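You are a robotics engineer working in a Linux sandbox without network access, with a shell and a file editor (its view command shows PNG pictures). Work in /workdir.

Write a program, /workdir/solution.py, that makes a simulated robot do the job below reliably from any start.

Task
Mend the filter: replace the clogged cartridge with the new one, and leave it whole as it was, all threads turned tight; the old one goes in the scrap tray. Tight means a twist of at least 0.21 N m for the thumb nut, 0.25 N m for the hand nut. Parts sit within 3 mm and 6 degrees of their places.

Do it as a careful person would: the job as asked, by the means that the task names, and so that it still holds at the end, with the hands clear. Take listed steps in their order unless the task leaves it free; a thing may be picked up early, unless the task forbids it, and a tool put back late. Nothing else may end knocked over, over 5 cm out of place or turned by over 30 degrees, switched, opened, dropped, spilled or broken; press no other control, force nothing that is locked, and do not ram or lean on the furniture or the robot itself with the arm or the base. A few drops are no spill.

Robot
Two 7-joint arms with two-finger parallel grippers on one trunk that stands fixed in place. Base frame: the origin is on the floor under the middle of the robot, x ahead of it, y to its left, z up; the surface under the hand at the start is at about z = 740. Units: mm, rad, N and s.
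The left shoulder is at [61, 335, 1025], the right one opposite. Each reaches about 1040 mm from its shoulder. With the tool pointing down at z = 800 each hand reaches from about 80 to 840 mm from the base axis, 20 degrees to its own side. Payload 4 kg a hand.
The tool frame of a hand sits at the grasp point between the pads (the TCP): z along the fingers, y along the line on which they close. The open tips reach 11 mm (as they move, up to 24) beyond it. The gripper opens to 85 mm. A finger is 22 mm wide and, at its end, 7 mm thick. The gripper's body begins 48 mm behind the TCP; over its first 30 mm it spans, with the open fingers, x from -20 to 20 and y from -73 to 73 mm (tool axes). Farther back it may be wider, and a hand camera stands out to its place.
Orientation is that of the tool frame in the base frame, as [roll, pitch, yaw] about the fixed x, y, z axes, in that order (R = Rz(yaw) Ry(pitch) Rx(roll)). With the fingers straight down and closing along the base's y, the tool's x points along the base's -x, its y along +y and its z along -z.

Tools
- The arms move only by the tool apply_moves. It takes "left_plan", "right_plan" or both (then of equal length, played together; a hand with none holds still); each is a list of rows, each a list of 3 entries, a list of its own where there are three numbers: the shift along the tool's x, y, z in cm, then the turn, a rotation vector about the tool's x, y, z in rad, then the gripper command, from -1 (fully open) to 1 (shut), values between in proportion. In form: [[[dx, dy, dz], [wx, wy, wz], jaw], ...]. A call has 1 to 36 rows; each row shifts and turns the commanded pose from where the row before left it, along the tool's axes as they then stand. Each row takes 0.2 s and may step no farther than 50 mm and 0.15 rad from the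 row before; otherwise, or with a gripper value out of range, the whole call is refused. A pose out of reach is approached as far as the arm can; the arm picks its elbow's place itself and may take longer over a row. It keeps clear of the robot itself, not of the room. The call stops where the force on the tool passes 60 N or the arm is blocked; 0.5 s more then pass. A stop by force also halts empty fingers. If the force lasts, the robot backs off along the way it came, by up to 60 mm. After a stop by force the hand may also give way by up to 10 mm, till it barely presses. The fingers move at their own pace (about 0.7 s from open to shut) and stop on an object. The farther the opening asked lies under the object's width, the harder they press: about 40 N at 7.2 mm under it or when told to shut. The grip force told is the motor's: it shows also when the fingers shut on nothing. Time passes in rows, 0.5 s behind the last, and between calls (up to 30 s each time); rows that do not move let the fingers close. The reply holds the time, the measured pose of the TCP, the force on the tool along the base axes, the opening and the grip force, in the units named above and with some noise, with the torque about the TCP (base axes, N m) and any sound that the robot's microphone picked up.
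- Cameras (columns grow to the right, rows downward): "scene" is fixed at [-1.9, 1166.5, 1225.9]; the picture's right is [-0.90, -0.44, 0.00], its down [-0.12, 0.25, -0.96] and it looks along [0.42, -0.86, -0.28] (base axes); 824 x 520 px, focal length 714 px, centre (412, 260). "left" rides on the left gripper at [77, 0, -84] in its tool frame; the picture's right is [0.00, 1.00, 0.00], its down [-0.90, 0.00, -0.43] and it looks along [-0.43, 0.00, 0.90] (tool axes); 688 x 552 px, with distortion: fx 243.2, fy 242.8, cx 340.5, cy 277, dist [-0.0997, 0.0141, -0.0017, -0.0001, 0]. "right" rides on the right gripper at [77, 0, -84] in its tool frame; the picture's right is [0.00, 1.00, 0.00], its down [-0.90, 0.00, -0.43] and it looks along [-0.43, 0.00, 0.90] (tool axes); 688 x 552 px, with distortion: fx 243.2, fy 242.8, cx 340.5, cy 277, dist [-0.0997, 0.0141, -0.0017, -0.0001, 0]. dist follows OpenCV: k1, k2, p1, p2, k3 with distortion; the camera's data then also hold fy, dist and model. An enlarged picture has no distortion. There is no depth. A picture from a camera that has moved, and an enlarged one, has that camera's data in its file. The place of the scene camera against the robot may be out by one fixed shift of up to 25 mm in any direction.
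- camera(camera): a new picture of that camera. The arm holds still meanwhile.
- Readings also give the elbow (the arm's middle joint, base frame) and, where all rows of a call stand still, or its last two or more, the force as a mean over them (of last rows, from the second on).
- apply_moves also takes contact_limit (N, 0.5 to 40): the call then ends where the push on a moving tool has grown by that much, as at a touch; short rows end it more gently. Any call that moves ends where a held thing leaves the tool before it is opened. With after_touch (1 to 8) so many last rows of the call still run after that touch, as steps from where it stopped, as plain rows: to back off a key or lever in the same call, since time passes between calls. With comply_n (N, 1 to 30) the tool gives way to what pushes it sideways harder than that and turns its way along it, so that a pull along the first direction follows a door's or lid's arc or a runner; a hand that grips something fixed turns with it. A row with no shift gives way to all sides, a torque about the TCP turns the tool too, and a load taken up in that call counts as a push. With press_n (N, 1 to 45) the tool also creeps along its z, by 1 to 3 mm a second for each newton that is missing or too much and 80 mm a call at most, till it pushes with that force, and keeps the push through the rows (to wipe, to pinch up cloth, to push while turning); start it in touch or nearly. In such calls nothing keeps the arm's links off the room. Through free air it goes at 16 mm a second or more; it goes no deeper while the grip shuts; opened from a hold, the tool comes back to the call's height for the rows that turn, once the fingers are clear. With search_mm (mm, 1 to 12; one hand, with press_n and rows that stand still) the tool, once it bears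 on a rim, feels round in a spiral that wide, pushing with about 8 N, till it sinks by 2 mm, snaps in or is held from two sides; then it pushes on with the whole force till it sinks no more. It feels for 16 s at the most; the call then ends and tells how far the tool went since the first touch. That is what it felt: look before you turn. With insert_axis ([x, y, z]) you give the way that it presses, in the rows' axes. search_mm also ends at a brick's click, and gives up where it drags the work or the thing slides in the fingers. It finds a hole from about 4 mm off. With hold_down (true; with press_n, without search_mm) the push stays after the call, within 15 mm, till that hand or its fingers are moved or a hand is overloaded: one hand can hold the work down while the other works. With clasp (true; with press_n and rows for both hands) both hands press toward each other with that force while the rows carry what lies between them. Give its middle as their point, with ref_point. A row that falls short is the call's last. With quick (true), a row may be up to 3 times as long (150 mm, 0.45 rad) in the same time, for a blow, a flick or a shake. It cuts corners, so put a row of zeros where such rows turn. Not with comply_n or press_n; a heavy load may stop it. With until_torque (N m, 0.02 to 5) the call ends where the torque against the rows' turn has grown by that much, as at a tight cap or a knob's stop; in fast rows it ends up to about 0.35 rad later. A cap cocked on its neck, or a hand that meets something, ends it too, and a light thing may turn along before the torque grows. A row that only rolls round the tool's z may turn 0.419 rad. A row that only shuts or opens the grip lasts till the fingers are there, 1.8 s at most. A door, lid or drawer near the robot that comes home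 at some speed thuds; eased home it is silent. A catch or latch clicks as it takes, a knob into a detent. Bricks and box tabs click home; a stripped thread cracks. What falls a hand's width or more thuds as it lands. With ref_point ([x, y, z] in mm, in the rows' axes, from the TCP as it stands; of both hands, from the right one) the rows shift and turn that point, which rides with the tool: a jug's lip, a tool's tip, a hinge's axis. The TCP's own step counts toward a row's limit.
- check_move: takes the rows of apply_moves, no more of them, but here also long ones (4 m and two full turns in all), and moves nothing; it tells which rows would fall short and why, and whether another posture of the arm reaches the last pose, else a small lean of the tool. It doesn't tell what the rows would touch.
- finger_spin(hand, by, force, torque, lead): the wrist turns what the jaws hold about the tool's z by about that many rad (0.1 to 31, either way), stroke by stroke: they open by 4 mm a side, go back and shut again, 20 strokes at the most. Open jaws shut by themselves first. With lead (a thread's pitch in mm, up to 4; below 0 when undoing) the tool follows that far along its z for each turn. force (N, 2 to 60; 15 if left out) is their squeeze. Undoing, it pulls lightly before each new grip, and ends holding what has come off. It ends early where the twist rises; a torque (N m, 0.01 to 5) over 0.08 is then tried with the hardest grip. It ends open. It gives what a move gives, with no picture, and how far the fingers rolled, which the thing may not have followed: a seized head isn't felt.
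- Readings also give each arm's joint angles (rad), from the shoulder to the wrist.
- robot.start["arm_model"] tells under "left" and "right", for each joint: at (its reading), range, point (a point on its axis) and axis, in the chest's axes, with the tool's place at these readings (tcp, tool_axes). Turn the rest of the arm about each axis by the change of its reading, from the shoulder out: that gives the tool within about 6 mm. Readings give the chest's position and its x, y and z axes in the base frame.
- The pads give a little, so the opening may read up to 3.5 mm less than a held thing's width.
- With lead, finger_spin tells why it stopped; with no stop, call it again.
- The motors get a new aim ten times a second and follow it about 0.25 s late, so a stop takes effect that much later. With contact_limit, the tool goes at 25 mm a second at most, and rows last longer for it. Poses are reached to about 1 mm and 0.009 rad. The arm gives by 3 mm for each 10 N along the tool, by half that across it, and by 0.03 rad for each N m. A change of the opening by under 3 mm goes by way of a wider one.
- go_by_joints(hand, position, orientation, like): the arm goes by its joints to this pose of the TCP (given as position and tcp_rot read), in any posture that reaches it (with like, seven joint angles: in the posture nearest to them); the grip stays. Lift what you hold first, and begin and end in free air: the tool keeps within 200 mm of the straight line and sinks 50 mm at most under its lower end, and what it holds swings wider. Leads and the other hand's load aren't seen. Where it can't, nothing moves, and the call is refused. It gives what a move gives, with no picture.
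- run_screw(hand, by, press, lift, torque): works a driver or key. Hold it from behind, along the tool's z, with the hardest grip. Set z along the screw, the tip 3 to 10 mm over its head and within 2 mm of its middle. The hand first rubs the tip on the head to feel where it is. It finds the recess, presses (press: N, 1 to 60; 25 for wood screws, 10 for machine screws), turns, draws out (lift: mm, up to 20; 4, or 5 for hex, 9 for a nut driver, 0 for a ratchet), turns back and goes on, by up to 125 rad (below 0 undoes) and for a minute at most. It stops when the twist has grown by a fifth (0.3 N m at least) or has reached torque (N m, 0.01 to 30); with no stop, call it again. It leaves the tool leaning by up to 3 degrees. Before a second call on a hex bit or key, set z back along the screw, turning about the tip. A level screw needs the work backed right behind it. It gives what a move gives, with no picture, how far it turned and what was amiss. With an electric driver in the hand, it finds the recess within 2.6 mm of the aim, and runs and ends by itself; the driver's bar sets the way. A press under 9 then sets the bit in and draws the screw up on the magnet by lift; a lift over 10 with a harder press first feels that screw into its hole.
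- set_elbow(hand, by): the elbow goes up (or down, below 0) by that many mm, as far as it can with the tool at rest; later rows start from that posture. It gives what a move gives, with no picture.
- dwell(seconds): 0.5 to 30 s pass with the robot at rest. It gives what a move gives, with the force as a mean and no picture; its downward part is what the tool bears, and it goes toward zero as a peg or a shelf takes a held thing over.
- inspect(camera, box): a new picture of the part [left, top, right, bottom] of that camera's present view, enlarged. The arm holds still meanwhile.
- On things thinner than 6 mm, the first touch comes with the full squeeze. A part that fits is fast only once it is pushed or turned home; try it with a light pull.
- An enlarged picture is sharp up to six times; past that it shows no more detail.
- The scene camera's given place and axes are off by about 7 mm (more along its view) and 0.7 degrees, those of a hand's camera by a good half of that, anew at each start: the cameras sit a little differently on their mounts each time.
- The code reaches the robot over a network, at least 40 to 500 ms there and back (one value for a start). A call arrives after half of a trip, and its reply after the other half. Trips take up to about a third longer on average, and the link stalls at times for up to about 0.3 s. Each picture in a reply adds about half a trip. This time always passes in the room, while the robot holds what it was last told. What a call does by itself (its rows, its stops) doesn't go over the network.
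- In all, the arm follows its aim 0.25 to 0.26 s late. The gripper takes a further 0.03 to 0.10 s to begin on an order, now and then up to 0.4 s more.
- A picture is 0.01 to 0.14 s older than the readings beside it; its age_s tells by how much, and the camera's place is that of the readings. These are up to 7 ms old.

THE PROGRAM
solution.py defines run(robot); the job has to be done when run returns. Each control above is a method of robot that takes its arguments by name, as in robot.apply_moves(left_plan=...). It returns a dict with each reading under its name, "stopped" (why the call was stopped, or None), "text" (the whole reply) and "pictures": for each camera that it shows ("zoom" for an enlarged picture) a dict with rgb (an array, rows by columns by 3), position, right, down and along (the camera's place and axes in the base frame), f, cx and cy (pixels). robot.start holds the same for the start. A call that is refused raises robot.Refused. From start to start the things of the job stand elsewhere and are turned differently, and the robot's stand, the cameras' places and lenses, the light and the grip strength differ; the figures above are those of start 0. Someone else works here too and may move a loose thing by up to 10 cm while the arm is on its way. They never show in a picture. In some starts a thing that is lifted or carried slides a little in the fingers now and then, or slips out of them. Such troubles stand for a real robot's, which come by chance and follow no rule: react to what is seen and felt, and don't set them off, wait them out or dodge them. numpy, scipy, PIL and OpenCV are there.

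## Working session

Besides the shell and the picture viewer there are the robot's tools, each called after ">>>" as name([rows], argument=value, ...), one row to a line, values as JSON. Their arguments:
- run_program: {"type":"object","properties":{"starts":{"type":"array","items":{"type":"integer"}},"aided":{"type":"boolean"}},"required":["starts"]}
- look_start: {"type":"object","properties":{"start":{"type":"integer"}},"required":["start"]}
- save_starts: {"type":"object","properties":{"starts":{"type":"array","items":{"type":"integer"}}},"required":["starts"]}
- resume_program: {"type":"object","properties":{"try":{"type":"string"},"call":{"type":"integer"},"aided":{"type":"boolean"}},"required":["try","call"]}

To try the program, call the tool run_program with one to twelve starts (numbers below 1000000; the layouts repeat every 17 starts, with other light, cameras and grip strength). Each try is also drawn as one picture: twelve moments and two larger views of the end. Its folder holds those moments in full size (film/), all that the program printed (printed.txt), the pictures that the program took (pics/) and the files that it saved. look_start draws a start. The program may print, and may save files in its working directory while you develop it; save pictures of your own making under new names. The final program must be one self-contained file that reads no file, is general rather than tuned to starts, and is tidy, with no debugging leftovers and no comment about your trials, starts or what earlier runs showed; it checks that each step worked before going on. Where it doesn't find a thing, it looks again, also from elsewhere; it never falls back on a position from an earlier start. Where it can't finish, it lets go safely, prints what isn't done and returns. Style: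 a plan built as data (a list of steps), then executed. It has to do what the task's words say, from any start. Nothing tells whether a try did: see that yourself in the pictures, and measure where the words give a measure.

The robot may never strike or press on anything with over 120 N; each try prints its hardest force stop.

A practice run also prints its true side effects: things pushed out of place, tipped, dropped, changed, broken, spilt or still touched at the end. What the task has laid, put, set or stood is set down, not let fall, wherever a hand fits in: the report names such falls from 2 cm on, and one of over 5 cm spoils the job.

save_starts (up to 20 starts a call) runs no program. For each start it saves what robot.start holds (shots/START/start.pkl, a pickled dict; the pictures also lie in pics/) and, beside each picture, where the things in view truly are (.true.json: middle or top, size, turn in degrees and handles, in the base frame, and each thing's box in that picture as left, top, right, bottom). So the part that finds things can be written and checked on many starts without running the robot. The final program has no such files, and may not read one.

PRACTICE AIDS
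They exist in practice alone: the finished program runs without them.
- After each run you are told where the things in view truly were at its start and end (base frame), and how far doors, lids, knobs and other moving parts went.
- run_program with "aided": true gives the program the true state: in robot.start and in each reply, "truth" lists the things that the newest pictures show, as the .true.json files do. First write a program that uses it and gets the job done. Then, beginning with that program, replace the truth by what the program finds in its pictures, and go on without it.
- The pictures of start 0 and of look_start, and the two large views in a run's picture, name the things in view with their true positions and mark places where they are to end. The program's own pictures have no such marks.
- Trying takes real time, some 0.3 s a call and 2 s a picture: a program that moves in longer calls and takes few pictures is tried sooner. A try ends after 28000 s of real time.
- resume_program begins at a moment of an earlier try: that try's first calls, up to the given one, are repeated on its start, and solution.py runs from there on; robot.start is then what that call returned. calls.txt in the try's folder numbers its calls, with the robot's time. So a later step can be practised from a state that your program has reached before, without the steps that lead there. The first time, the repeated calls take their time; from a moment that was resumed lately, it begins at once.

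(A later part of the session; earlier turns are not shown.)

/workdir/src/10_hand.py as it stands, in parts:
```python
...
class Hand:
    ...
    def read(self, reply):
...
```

View /workdir/pics/a.png

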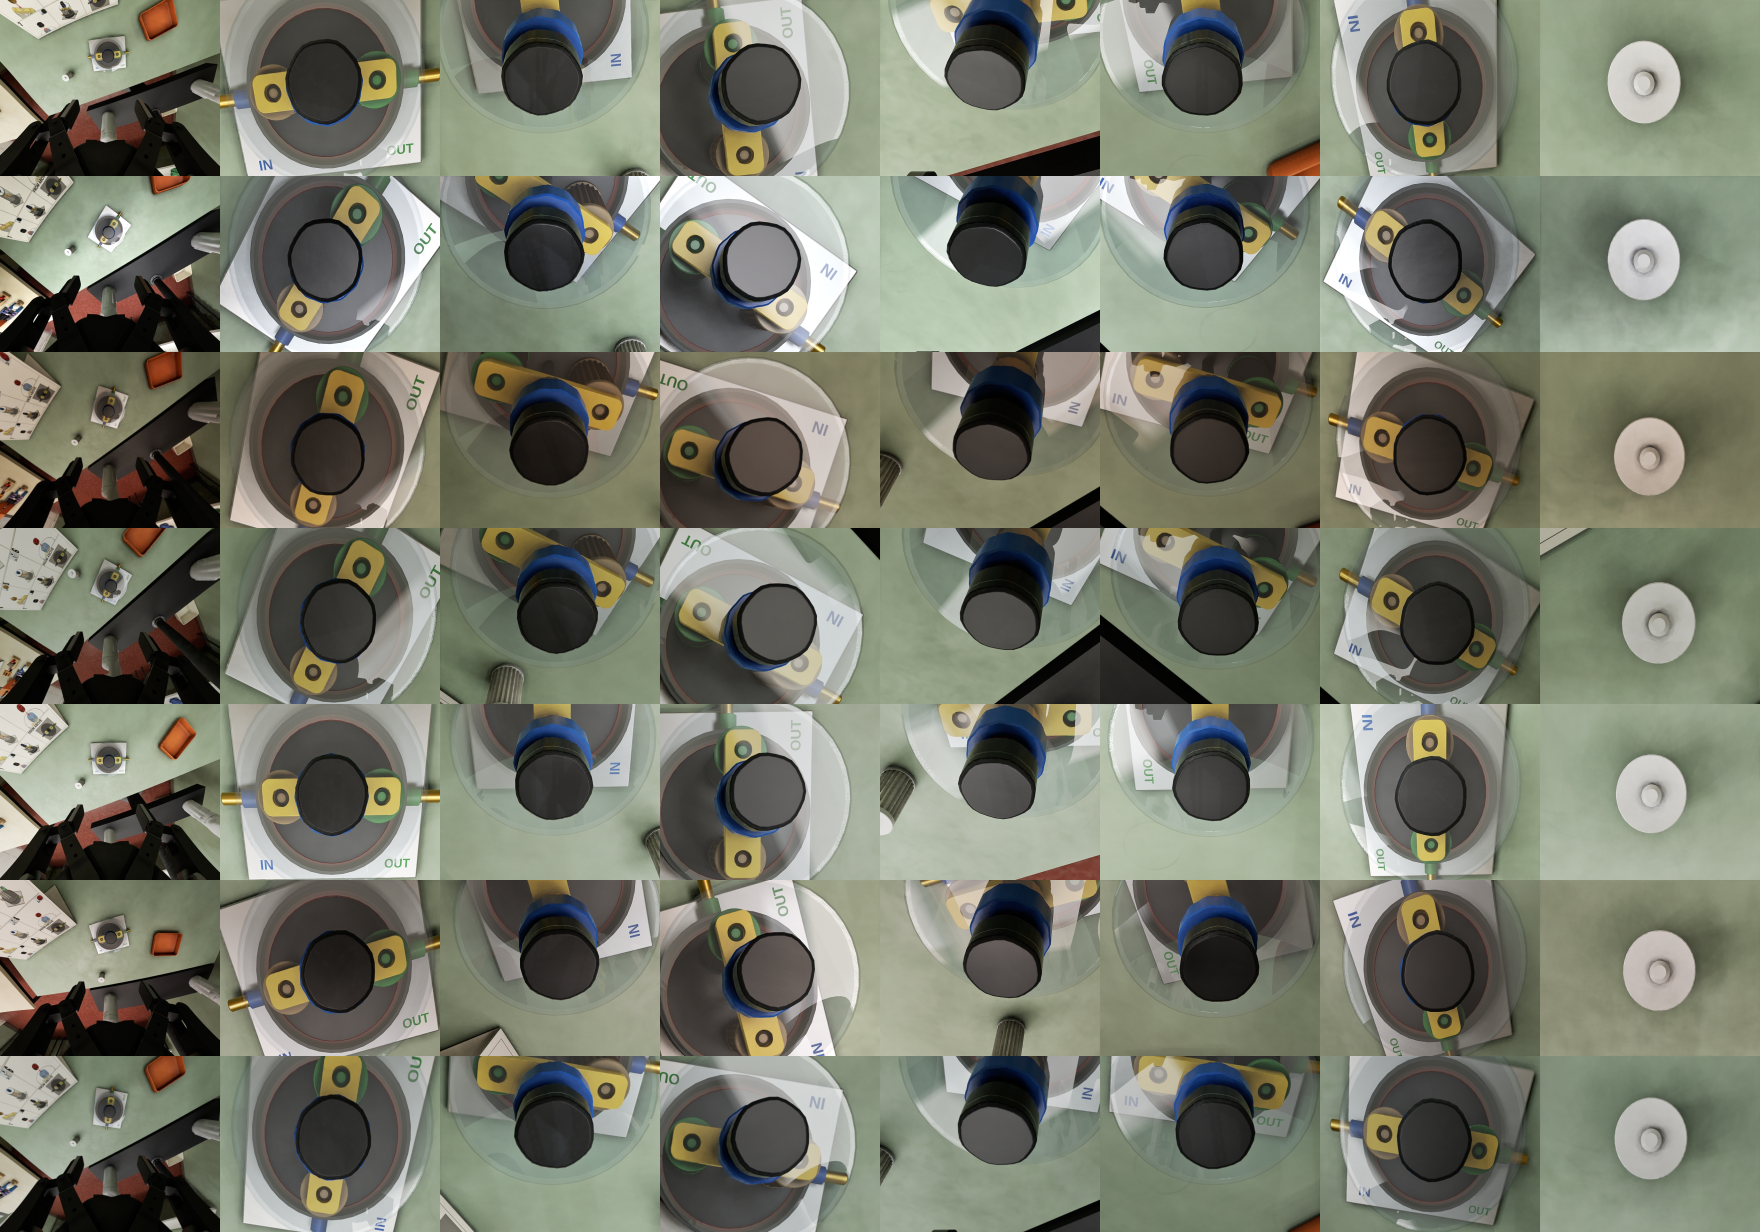

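```bash
cd /workdir && ls && cat src/10_hand.py && cat dev/head.py && ls runs dev src
```

```text
dev
mont.py
pics
runs
shots
solution.py
src
start0
summ.py


# ---------------------------------------------------------------- the arms

def wrap(angle):
    return (angle + math.pi) % (2 * math.pi) - math.pi


def unit(angle):
    return np.array([math.cos(angle), math.sin(angle)])


def turn(vector):
    return Rotation.from_rotvec(vector).as_matrix()


def tool_axes(heading, lean=(0.0, 0.0, 0.0)):
    """Fingers down, the camera looking along `heading`, then leant by a rotation vector."""
    c, s = math.cos(heading), math.sin(heading)
    return turn(lean) @ np.array([[-c, -s, 0.0], [-s, c, 0.0], [0.0, 0.0, -1.0]])


def jaw_for(opening):
    return float(np.clip(1.0 - opening / 42.5, -1.0, 1.0))


class Hand:
    """One arm. It keeps the aim as a place, a heading that is not wrapped, and a lean."""

    def __init__(self, robot, side):
        self.robot, self.side = robot, side
        self.model = robot.start["arm_model"][side]
        self.chest = np.array(robot.start["chest position"], float)
        self.shoulder = self.chest + self.model["point"][1]
        self.jaw = -1.0
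        self.read(robot.start)
        self.aim, self.heading, self.lean = self.pos.copy(), self.measured_heading(), np.zeros(3)

    def read(self, reply):
        key = self.side + "_"
        self.pos = np.array(reply[key + "position"], float)
        self.rot = Rotation.from_euler("xyz", reply[key + "tcp_rot"]).as_matrix()
        self.joints = np.array(reply[key + "joint angles"], float)
        self.width = reply[key + "gripper_width"]
        self.squeeze = reply[key + "grip_force"]
        self.force = np.array(reply.get(key + "mean force", reply[key + "wrist_force"]), float)
        self.twist = reply[key + "torque"][2]
        self.stopped = reply["stopped"]

    def measured_heading(self):
        return math.atan2(-self.rot[0, 1], self.rot[1, 1])

    def easy_heading(self, xy):
        """The heading that leaves the wrist in the middle of its range."""
        return math.atan2(self.shoulder[1] - xy[1], self.shoulder[0] - xy[0]) % (2 * math.pi)

    def within_range(self, xy, heading):
        easy = self.easy_heading(xy)
        return easy + wrap(heading - easy)

    def by_joints(self, pos, rot, like):
        self.read(self.robot.go_by_joints(
            hand=self.side, position=[float(v) for v in pos], like=[float(v) for v in like],
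            orientation=Rotation.from_matrix(rot).as_euler("xyz").tolist()))

    def unwind(self, pos):
        """Go to a place in free air and bring the wrist to the middle of its range."""
        heading = self.easy_heading(pos)
        self.by_joints(pos, tool_axes(heading), [*self.joints[:6], 0.0])
        self.aim, self.heading, self.lean = np.array(pos, float), heading, np.zeros(3)

    def stow(self):
        """Raise the arm above its own shoulder, out of the other arm's way."""
        joints = np.array([*STOWED_JOINTS, np.clip(self.joints[6], -2.6, 2.6)])
        rot, shift = np.eye(3), np.zeros(3)
        for axis, point, angle in zip(self.model["axis"], self.model["point"], joints - self.model["at"]):
            step = turn(np.array(axis) * angle)
            shift, rot = shift + rot @ (point - step @ point), rot @ step
        self.by_joints(self.chest + rot @ self.model["tcp"] + shift,
                       rot @ np.array(self.model["tool_axes"]).T, joints)

    def still(self, count=1):
        return [[[0.0, 0.0, 0.0], [0.0, 0.0, 0.0], self.jaw]] * count

    def play(self, rows, **options):
        for first in range(0, len(rows), 36):
            plan = {self.side + "_plan": rows[first:first + 36]}
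            self.read(self.robot.apply_moves(**plan, **options))
            if self.stopped:
                break

    def move(self, pos, heading=None, lean=None, step=40.0, hold=0, **options):
        """A straight move. False where it was stopped; the aim is then where it got to."""
        pos = np.array(pos, float)
        heading = self.heading if heading is None else heading
        lean = self.lean if lean is None else np.array(lean, float)
        shift, swing, tip = pos - self.aim, heading - self.heading, lean - self.lean
        count = max(1, math.ceil(np.linalg.norm(shift) / step),
                    math.ceil((abs(swing) + np.linalg.norm(tip)) / 0.145))
        frames = [tool_axes(self.heading + swing * i / count, self.lean + tip * i / count)
                  for i in range(count + 1)]
        rows = [[(a.T @ shift / count / 10).tolist(), Rotation.from_matrix(a.T @ b).as_rotvec().tolist(), self.jaw]
                for a, b in zip(frames, frames[1:])]
        self.play(rows + self.still(hold), **options)
        done = 1.0
        if self.stopped and shift @ shift > 0.01:
            done = float(np.clip((self.pos - self.aim) @ shift / (shift @ shift), 0.0, 1.0))
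        self.aim, self.heading, self.lean = self.aim + shift * done, self.heading + swing * done, self.lean + tip * done
        return not self.stopped

    def to_height(self, z, **options):
        return self.move([self.aim[0], self.aim[1], z], **options)

    def settle(self, tolerance=0.5):
        """Take out what the arm misses its aim by."""
        goal = tool_axes(self.heading, self.lean)
        for _ in range(5):
            miss = self.aim - self.pos
            twist = Rotation.from_matrix(self.rot.T @ goal).as_rotvec()
            askew = np.linalg.norm(twist) > 0.008
            if np.linalg.norm(miss[:2]) < tolerance and abs(miss[2]) < 2 * tolerance and not askew:
                return
            if np.linalg.norm(miss) > 25 or np.linalg.norm(twist) > 0.14:
                raise Trouble("the arm does not reach its aim")
            self.play([[(goal.T @ miss * 0.08).tolist(), (twist * 0.8 * askew).tolist(), self.jaw]] + self.still())

    def set_jaw(self, opening, wait=1):
        self.jaw = jaw_for(opening)
        self.play(self.still(wait))

    def roll_rows(self, angle):
        count = math.ceil(abs(angle) / 0.418)
        return [[[0.0, 0.0, 0.0], [0.0, 0.0, angle / count], self.jaw]] * count

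    def roll(self, angle, **options):
        """Turn about the tool's axis, clockwise as seen from above. Gives how far it got."""
        self.play(self.roll_rows(angle), **options)
        if self.stopped:
            angle = angle / 2 + wrap(self.heading - angle / 2 - self.measured_heading())
        self.heading -= angle
        return angle
import math, pickle, time
import cv2
import numpy as np
from scipy.spatial.transform import Rotation
STOWED_JOINTS = (0.0, -0.3, 0.0, 1.3, 0.0, 1.1)
class Trouble(Exception): pass
LOG=open('log.txt','w')
def log(*a): print(*a,file=LOG,flush=True)
dev:
head.py
lib0.py
t1.py

runs:
002_start10
003_start0
004_start0
004_start1
004_start2
004_start3
005_start0
006_start0
007_start0
008_start0
009_start0
009_start10
009_start11
009_start12
009_start14
009_start2
009_start4
009_start5
009_start7
009_start9

src:
10_hand.py
```

```bash
cd /workdir && cat solution.py | tail -n 140; for s in 4 10; do echo == $s; tail -n 12 runs/009_start$s/log.txt; tail -n 8 runs/009_start$s/calls.txt; done
```

```text
        self.robot, self.side = robot, side
        self.model = robot.start["arm_model"][side]
        self.chest = np.array(robot.start["chest position"], float)
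        self.shoulder = self.chest + self.model["point"][1]
        self.jaw = -1.0
        self.read(robot.start)
        self.aim, self.heading, self.lean = self.pos.copy(), self.measured_heading(), np.zeros(3)

    def read(self, reply):
        key = self.side + "_"
        self.pos = np.array(reply[key + "position"], float)
        self.rot = Rotation.from_euler("xyz", reply[key + "tcp_rot"]).as_matrix()
        self.joints = np.array(reply[key + "joint angles"], float)
        self.width = reply[key + "gripper_width"]
        self.squeeze = reply[key + "grip_force"]
        self.force = np.array(reply.get(key + "mean force", reply[key + "wrist_force"]), float)
        self.twist = reply[key + "torque"][2]
        self.stopped = reply["stopped"]

    def measured_heading(self):
        return math.atan2(-self.rot[0, 1], self.rot[1, 1])

    def easy_heading(self, xy):
        """The heading that leaves the wrist in the middle of its range."""
        return math.atan2(self.shoulder[1] - xy[1], self.shoulder[0] - xy[0]) % (2 * math.pi)

    def within_range(self, xy, heading):
        easy = self.easy_heading(xy)
        return easy + wrap(heading - easy)

    def by_joints(self, pos, rot, like):
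        self.read(self.robot.go_by_joints(
            hand=self.side, position=[float(v) for v in pos], like=[float(v) for v in like],
            orientation=Rotation.from_matrix(rot).as_euler("xyz").tolist()))

    def unwind(self, pos):
        """Go to a place in free air and bring the wrist to the middle of its range."""
        heading = self.easy_heading(pos)
        self.by_joints(pos, tool_axes(heading), [*self.joints[:6], 0.0])
        self.aim, self.heading, self.lean = np.array(pos, float), heading, np.zeros(3)

    def stow(self):
        """Raise the arm above its own shoulder, out of the other arm's way."""
        joints = np.array([*STOWED_JOINTS, np.clip(self.joints[6], -2.6, 2.6)])
        rot, shift = np.eye(3), np.zeros(3)
        for axis, point, angle in zip(self.model["axis"], self.model["point"], joints - self.model["at"]):
            step = turn(np.array(axis) * angle)
            shift, rot = shift + rot @ (point - step @ point), rot @ step
        self.by_joints(self.chest + rot @ self.model["tcp"] + shift,
                       rot @ np.array(self.model["tool_axes"]).T, joints)

    def still(self, count=1):
        return [[[0.0, 0.0, 0.0], [0.0, 0.0, 0.0], self.jaw]] * count

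    def play(self, rows, **options):
        for first in range(0, len(rows), 36):
            plan = {self.side + "_plan": rows[first:first + 36]}
            self.read(self.robot.apply_moves(**plan, **options))
            if self.stopped:
                break

    def move(self, pos, heading=None, lean=None, step=40.0, hold=0, **options):
        """A straight move. False where it was stopped; the aim is then where it got to."""
        pos = np.array(pos, float)
        heading = self.heading if heading is None else heading
        lean = self.lean if lean is None else np.array(lean, float)
        shift, swing, tip = pos - self.aim, heading - self.heading, lean - self.lean
        count = max(1, math.ceil(np.linalg.norm(shift) / step),
                    math.ceil((abs(swing) + np.linalg.norm(tip)) / 0.145))
        frames = [tool_axes(self.heading + swing * i / count, self.lean + tip * i / count)
                  for i in range(count + 1)]
        rows = [[(a.T @ shift / count / 10).tolist(), Rotation.from_matrix(a.T @ b).as_rotvec().tolist(), self.jaw]
                for a, b in zip(frames, frames[1:])]
        self.play(rows + self.still(hold), **options)
        done = 1.0
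        if self.stopped and shift @ shift > 0.01:
            done = float(np.clip((self.pos - self.aim) @ shift / (shift @ shift), 0.0, 1.0))
        self.aim, self.heading, self.lean = self.aim + shift * done, self.heading + swing * done, self.lean + tip * done
        return not self.stopped

    def to_height(self, z, **options):
        return self.move([self.aim[0], self.aim[1], z], **options)

    def settle(self, tolerance=0.5):
        """Take out what the arm misses its aim by."""
        goal = tool_axes(self.heading, self.lean)
        for _ in range(5):
            miss = self.aim - self.pos
            twist = Rotation.from_matrix(self.rot.T @ goal).as_rotvec()
            askew = np.linalg.norm(twist) > 0.008
            if np.linalg.norm(miss[:2]) < tolerance and abs(miss[2]) < 2 * tolerance and not askew:
                return
            if np.linalg.norm(miss) > 25 or np.linalg.norm(twist) > 0.14:
                raise Trouble("the arm does not reach its aim")
            self.play([[(goal.T @ miss * 0.08).tolist(), (twist * 0.8 * askew).tolist(), self.jaw]] + self.still())

    def set_jaw(self, opening, wait=1):
        self.jaw = jaw_for(opening)
        self.play(self.still(wait))

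    def roll_rows(self, angle):
        count = math.ceil(abs(angle) / 0.418)
        return [[[0.0, 0.0, 0.0], [0.0, 0.0, angle / count], self.jaw]] * count

    def roll(self, angle, **options):
        """Turn about the tool's axis, clockwise as seen from above. Gives how far it got."""
        self.play(self.roll_rows(angle), **options)
        if self.stopped:
            angle = angle / 2 + wrap(self.heading - angle / 2 - self.measured_heading())
        self.heading -= angle
        return angle
def truth(r,name):
    for t in r.get('truth',[]):
        if t['name']==name: return t
def box(h,P,rad):
    a=math.radians(25.5);d=h.rot.T@(np.array(P)-h.pos)-[77,0,-84]
    z=d@[-math.sin(a),0,math.cos(a)];x=d[1]/z;y=d@[-math.cos(a),0,-math.sin(a)]/z
    k=1-0.1*(x*x+y*y);u,v=342+243*x*k,276+243*y*k;s=max(rad*243/z,46)
    return [int(u-s),int(v-s),int(u+s),int(v+s)]
def run(robot):
    L=Hand(robot,'left');R=Hand(robot,'right');D=[]
    def snap(tag,P=None,rad=40):
        r=robot.camera(camera='left') if P is None else robot.inspect(camera='left',box=box(L,P,rad))
        D.append(dict(tag=tag,pic=list(r['pictures'].values())[0],pos=L.pos.copy(),rot=L.rot.copy(),truth=r['truth']))
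    c=np.array(truth(robot.start,'hand nut')['centre'])+[0,0,10];n=np.array(truth(robot.start,'new cartridge')['centre'])+[0,0,32]
    R.stow();log('stow',R.pos,R.joints)
    e=L.easy_heading(c)
    L.unwind([*(c[:2]+60*unit(e)),1090]);L.play(L.still(2));log(L.pos,L.joints);snap('survey')
    for rel,local,tip in [(0,(77,0,110),0),(-1.57,(0,0,65),0),(-1.57,(30,40,110),0.35),(0,(20,-40,70),-0.3),(1.57,(0,0,65),0),(1.57,(77,0,65),0)]:
        h=e+rel;lean=np.array([*unit(h+math.pi/2),0])*tip
        L.move(c-tool_axes(h,lean)@local,h,lean,hold=2);log(rel,(L.pos-L.aim).round(1),L.joints[6],L.stopped);snap('nut',c)
        if tip==0 and local[0]==0: snap('wide')
    e=L.easy_heading(n)
    L.move([*(n[:2]+77*unit(e)),1000],e,(0,0,0),hold=2);snap('wide')
    L.to_height(900,hold=2);snap('cart',n);snap('wide')
    for st in (40,15):
        for z in (1060,900):
            L.to_height(z,step=st);a=(L.pos-L.aim).round(1);L.play(L.still(2));b=(L.pos-L.aim).round(1);L.settle();log(st,z,a,b,(L.pos-L.aim).round(1))
    L.to_height(1050)
    pickle.dump(D,open('data.pkl','wb'))
== 4
stow [ 467.  -329.2 1440.5] [ 0.042 -0.304  0.024  1.306  0.019  1.094  2.356]
[ 302.7  200.5 1090.3] [ 0.456 -0.086 -0.023  1.798 -0.005  1.429  0.028]
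0 [-0.3 -1.  -0.4] 0.028 None
-1.57 [ 0.6 -0.4  0. ] 1.59 None
-1.57 [ 0.3  0.1 -0. ] 2.121 None
0 [-0.7 -1.1 -1.1] -0.021 None
1.57 [-0.5  0.3  0.2] -1.482 None
1.57 [-3.3 -0.5  0.4] -1.73 None
18 28.9 s inspect
19 32.5 s apply_moves
20 32.7 s camera
21 34.8 s apply_moves
22 34.9 s inspect
23 35.1 s camera
24 36.6 s apply_moves
25 37.6 s apply_moves
== 10
stow [ 466.5 -329.5 1440.7] [ 0.045 -0.302  0.026  1.3    0.019  1.103  2.492]
[ 389.5  123.  1089.8] [ 2.714 -0.553  1.566  1.538  0.553  1.604 -0.567]
0 [ 0.5 -0.2  0.3] -0.621 None
-1.57 [ 0.3 -0.3 -0.7] 0.688 None
-1.57 [ 0.5 -0.3 -1.2] 1.011 None
0 [17.1 15.1  3.8] -0.417 None
1.57 [27.5  5.4 -0.8] -1.721 None
1.57 [10.5 21.6  8.8] -1.861 None
18 29.3 s inspect
19 32.0 s apply_moves
20 32.2 s camera
21 33.9 s apply_moves
22 34.0 s inspect
23 34.2 s camera
24 35.8 s apply_moves
25 36.8 s apply_moves
```

```bash
cd /workdir && cat summ.py; python3 - <<'E'
import pickle,numpy as np,json,glob
np.set_printoptions(suppress=True,linewidth=200,precision=2)
for s in range(17):
    d=pickle.load(open(f'shots/{s}/start.pkl','rb'))
    print(s,d['left_position'],d['left_joint angles'],d['right_position'],d['chest position'])
print(d.keys())
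print(d['arm_model']['left'])
print(open(glob.glob('shots/0/pics/*scene*.true.json')[0]).read()[:3000])
E
```

```text
import json,pickle,sys
for s in range(17):
    d=pickle.load(open(f'shots/{s}/start.pkl','rb'))
    T={}
    for c in ['scene','left','right']:
        for t in json.load(open(f'shots/{s}/pics/000_{c}.true.json'))['things']:
            T[t['name']]=t
    print('== ',s,d['left_position'],d['right_position'],d['chest position'],d['pictures']['scene']['position'], d['left_tcp_rot'],d['right_tcp_rot'])
    for n,t in sorted(T.items()):
        print('   ',n,t.get('centre',t.get('top')),t['size'],t['yaw'],t.get('foot_top_z'))
0 [463.5, 422.4, 1056.0] [0.202, 0.272, 0.574, 1.543, -0.15, 1.37, -2.756] [373.2, -48.5, 1062.3] [0.1, 0.0, 1024.7]
1 [413.3, 353.3, 1079.6] [2.068, -0.791, 1.201, 1.665, 0.74, 1.761, 2.309] [374.4, -37.7, 1111.1] [0.2, 0.2, 1025.0]
2 [415.1, 197.8, 1080.9] [-0.476, 0.344, -1.148, 1.539, 0.314, 1.463, 2.456] [420.9, -185.5, 1065.9] [0.0, 0.1, 1024.9]
3 [460.8, 429.6, 1068.4] [0.567, 0.391, 1.192, 1.527, -0.365, 1.47, -2.505] [375.8, 14.3, 1058.7] [0.1, 0.1, 1024.9]
4 [451.7, 479.4, 1041.1] [0.065, 0.297, 0.585, 1.564, -0.168, 1.332, -2.601] [373.5, -45.8, 1049.6] [-0.0, 0.1, 1024.6]
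5 [471.1, 270.8, 1033.0] [-0.653, 0.595, -1.328, 1.553, 0.579, 1.45, 2.436] [429.5, -164.0, 1103.4] [0.1, -0.1, 1024.7]
6 [484.4, 398.0, 1077.7] [0.571, 0.412, 1.117, 1.445, -0.37, 1.511, -2.606] [446.9, -109.0, 1091.0] [0.2, 0.1, 1024.9]
7 [449.1, 383.1, 1049.2] [0.532, 0.258, 0.869, 1.632, -0.202, 1.346, -2.775] [376.1, -10.0, 1049.8] [-0.2, -0.1, 1024.9]
8 [448.3, 307.8, 1078.6] [-0.824, 0.691, -1.662, 1.517, 0.693, 1.669, 2.358] [444.0, -119.2, 1057.8] [-0.1, 0.0, 1024.8]
9 [507.2, 368.9, 1097.6] [0.611, 0.476, 1.175, 1.325, -0.438, 1.614, -2.641] [512.8, -180.2, 1041.6] [0.2, -0.1, 1024.6]
10 [469.7, 273.7, 1075.5] [2.396, -0.775, 1.405, 1.504, 0.775, 1.733, 2.243] [451.0, -90.0, 1123.6] [-0.2, 0.0, 1024.6]
11 [471.2, 270.4, 1070.3] [-0.634, 0.532, -1.285, 1.457, 0.508, 1.527, 2.508] [429.3, -164.7, 1064.8] [0.0, -0.0, 1024.6]
12 [504.8, 201.2, 1035.6] [-0.246, 0.517, -0.869, 1.393, 0.393, 1.41, 2.522] [429.4, -164.1, 1091.5] [0.1, 0.1, 1024.7]
13 [483.2, 248.5, 1020.1] [-0.12, 0.353, -0.431, 1.548, 0.152, 1.274, 2.81] [416.2, -195.5, 1090.2] [0.0, 0.1, 1024.9]
14 [424.6, 176.4, 1079.6] [-0.115, 0.265, -0.675, 1.503, 0.168, 1.431, 2.576] [447.9, -104.0, 1045.7] [-0.1, 0.1, 1024.8]
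15 [427.0, 170.5, 1057.3] [-0.103, 0.291, -0.682, 1.55, 0.185, 1.367, 2.546] [433.9, -152.0, 1083.7] [0.0, -0.0, 1024.9]
16 [486.0, 325.8, 1112.9] [0.754, 0.4, 1.164, 1.354, -0.367, 1.616, -2.78] [447.3, -106.9, 1060.4] [-0.2, 0.1, 1024.8]
dict_keys(['stopped', 'text', 'clock', 'left_position', 'left_tcp_rot', 'left_wrist_force', 'left_torque', 'left_gripper_width', 'left_grip_force', 'left_joint angles', 'left_elbow', 'right_position', 'right_tcp_rot', 'right_wrist_force', 'right_torque', 'right_gripper_width', 'right_grip_force', 'right_joint angles', 'right_elbow', 'chest position', 'chest axes', 'pictures', 'arm_model'])
{'at': [0.75468, 0.39985, 1.16361, 1.35525, -0.366, 1.61565, -2.78048], 'range': [[-3.05433, 3.05433], [-2.19911, 2.19911], [-3.05433, 3.05433], [0.03491, 2.53073], [-3.05433, 3.05433], [-2.04204, 2.04204], [-3.05433, 3.05433]], 'point': [[60.0, 330.0, -128.4], [63.7, 333.9, 0.0], [127.7, 282.5, 193.8], [189.6, 220.8, 385.3], [386.6, 288.7, 392.7], [485.7, 325.9, 397.6], [486.0, 325.8, 230.2]], 'axis': [[0.0, 0.0, -1.0], [0.685, 0.7285, 0.0], [0.2835, -0.2666, 0.9212], [-0.3449, 0.8679, 0.3574], [0.9347, 0.3523, 0.0464], [-0.3527, 0.9357, -0.0001], [0.0015, 0.0004, -1.0]], 'slides': [False, False, False, False, False, False, False], 'tcp': [486.2, 325.9, 88.1], 'tool_axes': [[-1.0, 0.0007, -0.0015], [0.0007, 1.0, 0.0004], [0.0015, 0.0004, -1.0]]}
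{"time_s": 0.0, "things": [{"name": "filter head", "centre": [454.0, 168.0, 827.0], "size": [206.0, 156.0, 173.0], "yaw": -106.0, "tilt": 0, "foot_top_z": [740.0, 913.0], "box": [358, 283, 498, 385]}, {"name": "new cartridge", "centre": [441.0, 406.0, 778.0], "size": [36.0, 36.0, 77.0], "yaw": 110.0, "tilt": 0, "foot_top_z": [740.0, 817.0], "box": [351, 368, 378, 427]}, {"name": "carbon cartridge", "centre": [444.0, 133.0, 804.0], "size": [36.0, 36.0, 77.0], "yaw": -106.0, "tilt": 0, "foot_top_z": [766.0, 843.0], "box": [432, 295, 454, 339]}, {"name": "clamp bar", "centre": [454.0, 168.0, 841.0], "size": [98.0, 24.0, 10.0], "yaw": -106.0, "tilt": 0, "foot_top_z": [836.0, 846.0], "box": [405, 288, 453, 310]}, {"name": "filter cover", "centre": [454.0, 168.0, 829.0], "size": [123.0, 123.0, 127.0], "yaw": -106.0, "tilt": 0, "foot_top_z": [766.0, 893.0], "box": [391, 265, 468, 352]}, {"name": "sealing washer", "centre": [454.0, 168.0, 898.0], "size": [27.0, 27.0, 10.0], "yaw": -106.0, "tilt": 0, "foot_top_z": [893.0, 903.0], "box": [421, 264, 438, 270]}, {"name": "thumb nut", "centre": [454.0, 168.0, 854.0], "size": [30.0, 30.0, 16.0], "yaw": -106.0, "tilt": 0, "foot_top_z": [846.0, 862.0], "box": [420, 284, 439, 297]}, {"name": "hand nut", "centre": [454.0, 168.0, 913.0], "size": [38.0, 38.0, 20.0], "yaw": -106.0, "tilt": 0, "foot_top_z": [903.0, 923.0], "box": [418, 247, 441, 265]}, {"name": "clogged cartridge", "centre": [464.0, 202.0, 804.0], "size": [36.0, 36.0, 77.0], "yaw": -106.0, "tilt": 0, "foot_top_z": [766.0, 843.0], "box": [403, 305, 426, 351]}, {"name": "scrap", "top": [508.0, -101.0, 744.0], "size": [144.0, 114.0], "yaw": -82.0}, {"name": "scrap tray", "centre": [508.0, -101.0, 757.0], "size": [150.0, 120.0, 35.0], "yaw": -82.0, "tilt": 0, "foot_top_z": [740.0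, 775.0], "box": [432, 275, 496, 317]}, {"name": "filter leaflet", "centre": [750.0, 246.0, 873.0], "size": [420.0, 193.0, 265.0], "yaw": -95.0, "tilt": 0, "foot_top_z": [740.0, 1005.0], "box": [114, 173, 370, 403]}]}
```

View /workdir/start0/pics/000_scene.png

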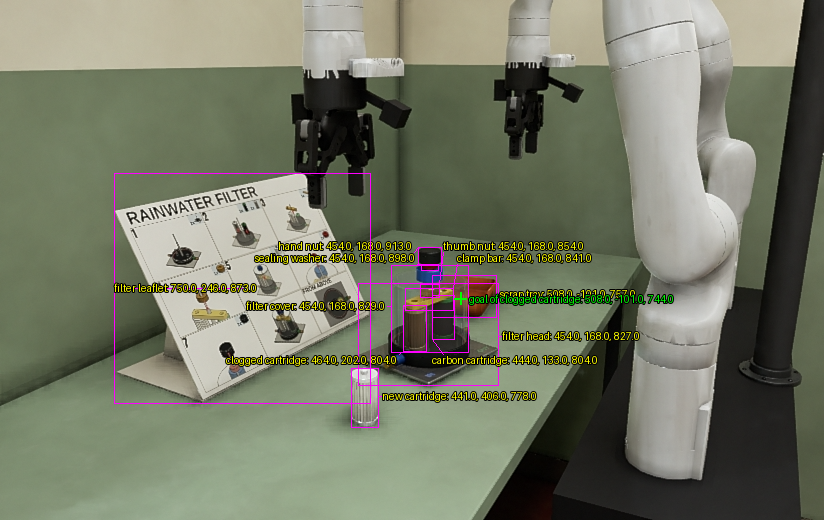

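```bash
cd /workdir && python3 - <<'E'
import json,pickle,numpy as np
for s in range(17):
    T={}
    for c in ['scene','left','right']:
        for t in json.load(open(f'shots/{s}/pics/000_{c}.true.json'))['things']:
            T[t['name']]=t
    f=T['filter head'];n=T.get('new cartridge');r=T.get('scrap tray');l=T['filter leaflet']
    sh=np.array([61,335.])
    d=lambda t:int(np.linalg.norm(np.array(t['centre'][:2])-sh))
    print(s,'F',f['centre'][:2],f['yaw'],d(f),'N',n and (n['centre'][:2],d(n)),'T',r and (r['centre'][:2],r['yaw'],d(r)),'L',l['centre'][:2],l['yaw'])
import cv2
ims=[]
for s in [0,5,7,9,11,12,14]:
    D=pickle.load(open(f'runs/009_start{s}/data.pkl','rb'))
    ims.append(D[0]['pic']['rgb'][:,:,::-1])
    print(D[0]['pic'].keys())
ims.append(cv2.imread('runs/009_start2/pics/'+sorted(__import__('os').listdir('runs/009_start2/pics'))[1]) if False else ims[0]*0)
m=np.vstack([np.hstack(ims[:4]),np.hstack(ims[4:])])
cv2.imwrite('/tmp/m.png',cv2.resize(m,None,fx=0.7,fy=0.7,interpolation=cv2.INTER_AREA))
E
ls runs/009_start2/pics runs/006_start0/pics runs/007_start0/pics | grep -v json | tr '\n' ' '
```

```text
0 F [454.0, 168.0] -106.0 427 N ([441.0, 406.0], 386) T ([508.0, -101.0], -82.0, 624) L [750.0, 246.0] -95.0
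1 F [411.0, 195.0] -40.0 376 N ([466.0, 420.0], 413) T ([431.0, -91.0], -88.0, 564) L [714.0, 438.0] -91.0
runs/006_start0/pics: 063_left.png 065_zoom.png 072_zoom.png 079_left.png 080_zoom.png 087_zoom.png 095_left.png 096_zoom.png 103_zoom.png 106_left.png 107_zoom.png 108_zoom.png 124_zoom.png 136_zoom.png  runs/007_start0/pics: 148_left.png 149_zoom.png 155_zoom.png 159_left.png 160_zoom.png 168_left.png 169_zoom.png 170_zoom.png 176_zoom.png 184_left.png 185_zoom.png 194_left.png 195_zoom.png 196_zoom.png 197_zoom.png 203_zoom.png 208_left.png 209_zoom.png 215_left.png 216_zoom.png 221_zoom.png  runs/009_start2/pics: 000_left.png 000_right.png 000_scene.png 005_left.png 007_zoom.png 010_zoom.png 011_left.png 013_zoom.png 016_zoom.png 018_zoom.png 019_left.png 022_zoom.png 024_left.png 027_zoom.png 028_left.png Traceback (most recent call last):
  File "<stdin>", line 7, in <module>
KeyError: 'filter leaflet'
```

View /tmp/m.png

```text
The path /tmp/m.png does not exist. Please provide a valid path.
```

```bash
cd /workdir && python3 - <<'E'
import json,pickle,numpy as np
for s in range(17):
    T={}
    for c in ['scene','left','right']:
        for t in json.load(open(f'shots/{s}/pics/000_{c}.true.json'))['things']:
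            T[t['name']]=t
    f=T['filter head'];n=T.get('new cartridge');r=T.get('scrap tray');l=[v for k,v in T.items() if 'leaflet' in k]
    sh=np.array([61,335.])
    d=lambda t:int(np.linalg.norm(np.array(t['centre'][:2])-sh))
    print(s,'F',f['centre'][:2],f['yaw'],d(f),'N',n and (n['centre'][:2],d(n)),'T',r and (r['centre'][:2],r['yaw'],d(r)),'L',l and (l[0]['centre'][:2],l[0]['yaw']))
import cv2
ims=[]
for s in [0,5,7,9,11,12,14]:
    D=pickle.load(open(f'runs/009_start{s}/data.pkl','rb'))
    ims.append(D[0]['pic']['rgb'][:,:,::-1])
print(D[0]['pic'].keys())
ims.append(cv2.imread('runs/009_start2/pics/005_left.png'))
m=np.vstack([np.hstack(ims[:4]),np.hstack(ims[4:])])
cv2.imwrite('/tmp/m.png',cv2.resize(m,None,fx=0.7,fy=0.7,interpolation=cv2.INTER_AREA))
E
```

```text
0 F [454.0, 168.0] -106.0 427 N ([441.0, 406.0], 386) T ([508.0, -101.0], -82.0, 624) L ([750.0, 246.0], -95.0)
1 F [411.0, 195.0] -40.0 376 N ([466.0, 420.0], 413) T ([431.0, -91.0], -88.0, 564) L ([714.0, 438.0], -91.0)
2 F [609.0, 56.0] -82.0 614 N ([426.0, 284.0], 368) T ([533.0, -257.0], -104.0, 757) L []
3 F [392.0, 188.0] -100.0 362 N ([290.0, 35.0], 377) T ([327.0, -161.0], -103.0, 562) L ([689.0, 433.0], -90.0)
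4 F [355.0, 171.0] -55.0 336 N ([232.0, 365.0], 173) T ([395.0, -134.0], -100.0, 575) L ([683.0, 290.0], -78.0)
5 F [587.0, 100.0] -113.0 576 N ([538.0, 294.0], 478) T ([538.0, -248.0], -55.0, 753) L []
6 F [406.0, 129.0] -52.0 401 N ([298.0, 337.0], 237) T ([374.0, -139.0], -75.0, 568) L ([728.0, 445.0], -92.0)
7 F [489.0, 239.0] -87.0 438 N ([275.0, 337.0], 214) T ([385.0, -52.0], -100.0, 504) L ([628.0, 614.0], -77.0)
8 F [522.0, 125.0] -131.0 506 N ([476.0, 338.0], 415) T ([578.0, -160.0], -117.0, 715) L ([783.0, 247.0], -85.0)
9 F [424.0, 110.0] -41.0 427 N ([390.0, 361.0], 330) T ([438.0, -191.0], -87.0, 647) L ([711.0, 372.0], -91.0)
10 F [440.0, 91.0] -115.0 450 N ([366.0, 283.0], 309) T ([517.0, -169.0], -81.0, 679) L ([691.0, 492.0], -71.0)
11 F [396.0, 90.0] -70.0 415 N ([438.0, 312.0], 377) T ([448.0, -260.0], -105.0, 709) L ([747.0, 307.0], -87.0)
12 F [382.0, 59.0] -57.0 423 N ([377.0, 304.0], 317) T ([353.0, -244.0], -108.0, 648) L ([706.0, 376.0], -88.0)
13 F [498.0, 30.0] -64.0 532 N ([464.0, 272.0], 407) T ([510.0, -230.0], -108.0, 721) L ([820.0, 294.0], -97.0)
14 F [327.0, 65.0] -72.0 379 N ([479.0, 147.0], 458) T ([378.0, -186.0], -83.0, 609) L ([638.0, 269.0], -90.0)
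15 F [411.0, 28.0] -62.0 465 N ([469.0, 201.0], 429) T ([606.0, -224.0], -88.0, 780) L ([695.0, 293.0], -94.0)
16 F [424.0, 146.0] -103.0 409 N ([382.0, 417.0], 331) T ([358.0, -100.0], -59.0, 526) L ([676.0, 549.0], -107.0)
dict_keys(['position', 'right', 'down', 'along', 'f', 'cx', 'cy', 'fy', 'dist', 'model', 'age_s', 'rgb'])
```

View /tmp/m.png

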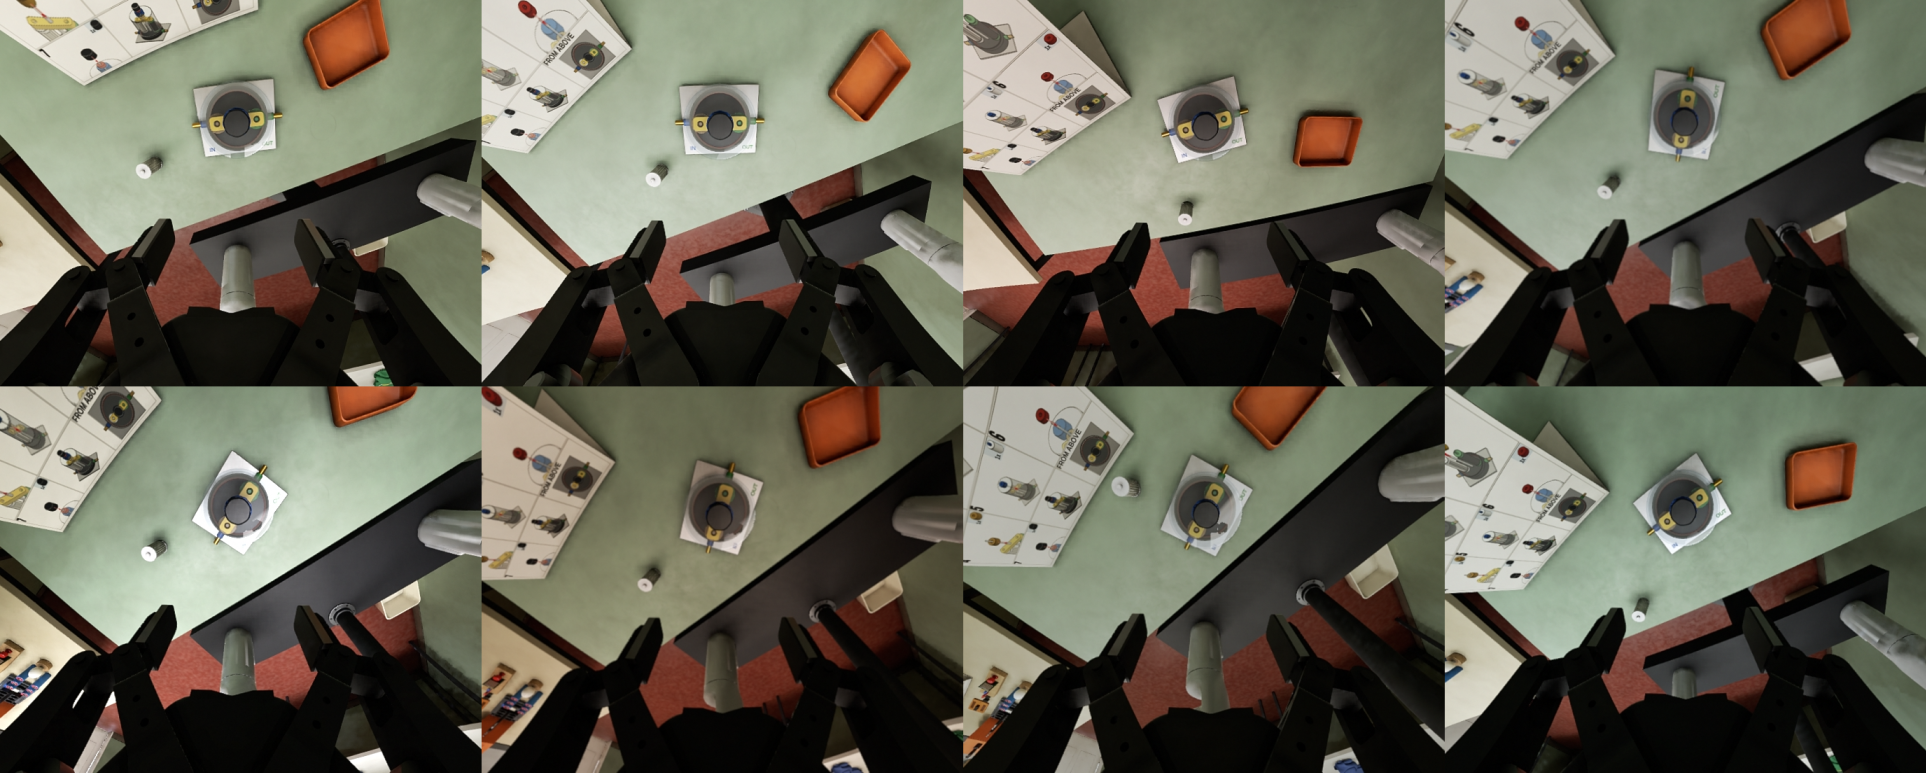

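```bash
cd /workdir && python3 mont.py /tmp/m.png 6 0.46 runs/006_start0/pics/*.png runs/007_start0/pics/1[4-7]*.png; cat mont.py | head -20
```

```text
import sys
from PIL import Image
def mont(files,out,cols=2,scale=1.0):
    ims=[Image.open(f).convert('RGB') for f in files]
    w=max(i.size[0] for i in ims);h=max(i.size[1] for i in ims)
    w=int(w*scale);h=int(h*scale)
    rows=(len(ims)+cols-1)//cols
    M=Image.new('RGB',(w*cols,h*rows))
    for k,im in enumerate(ims):
        M.paste(im.resize((int(im.size[0]*scale),int(im.size[1]*scale)),Image.LANCZOS),((k%cols)*w,(k//cols)*h))
    M.save(out)
if __name__=='__main__':
    mont(sys.argv[4:],sys.argv[1],int(sys.argv[2]),float(sys.argv[3]))
```

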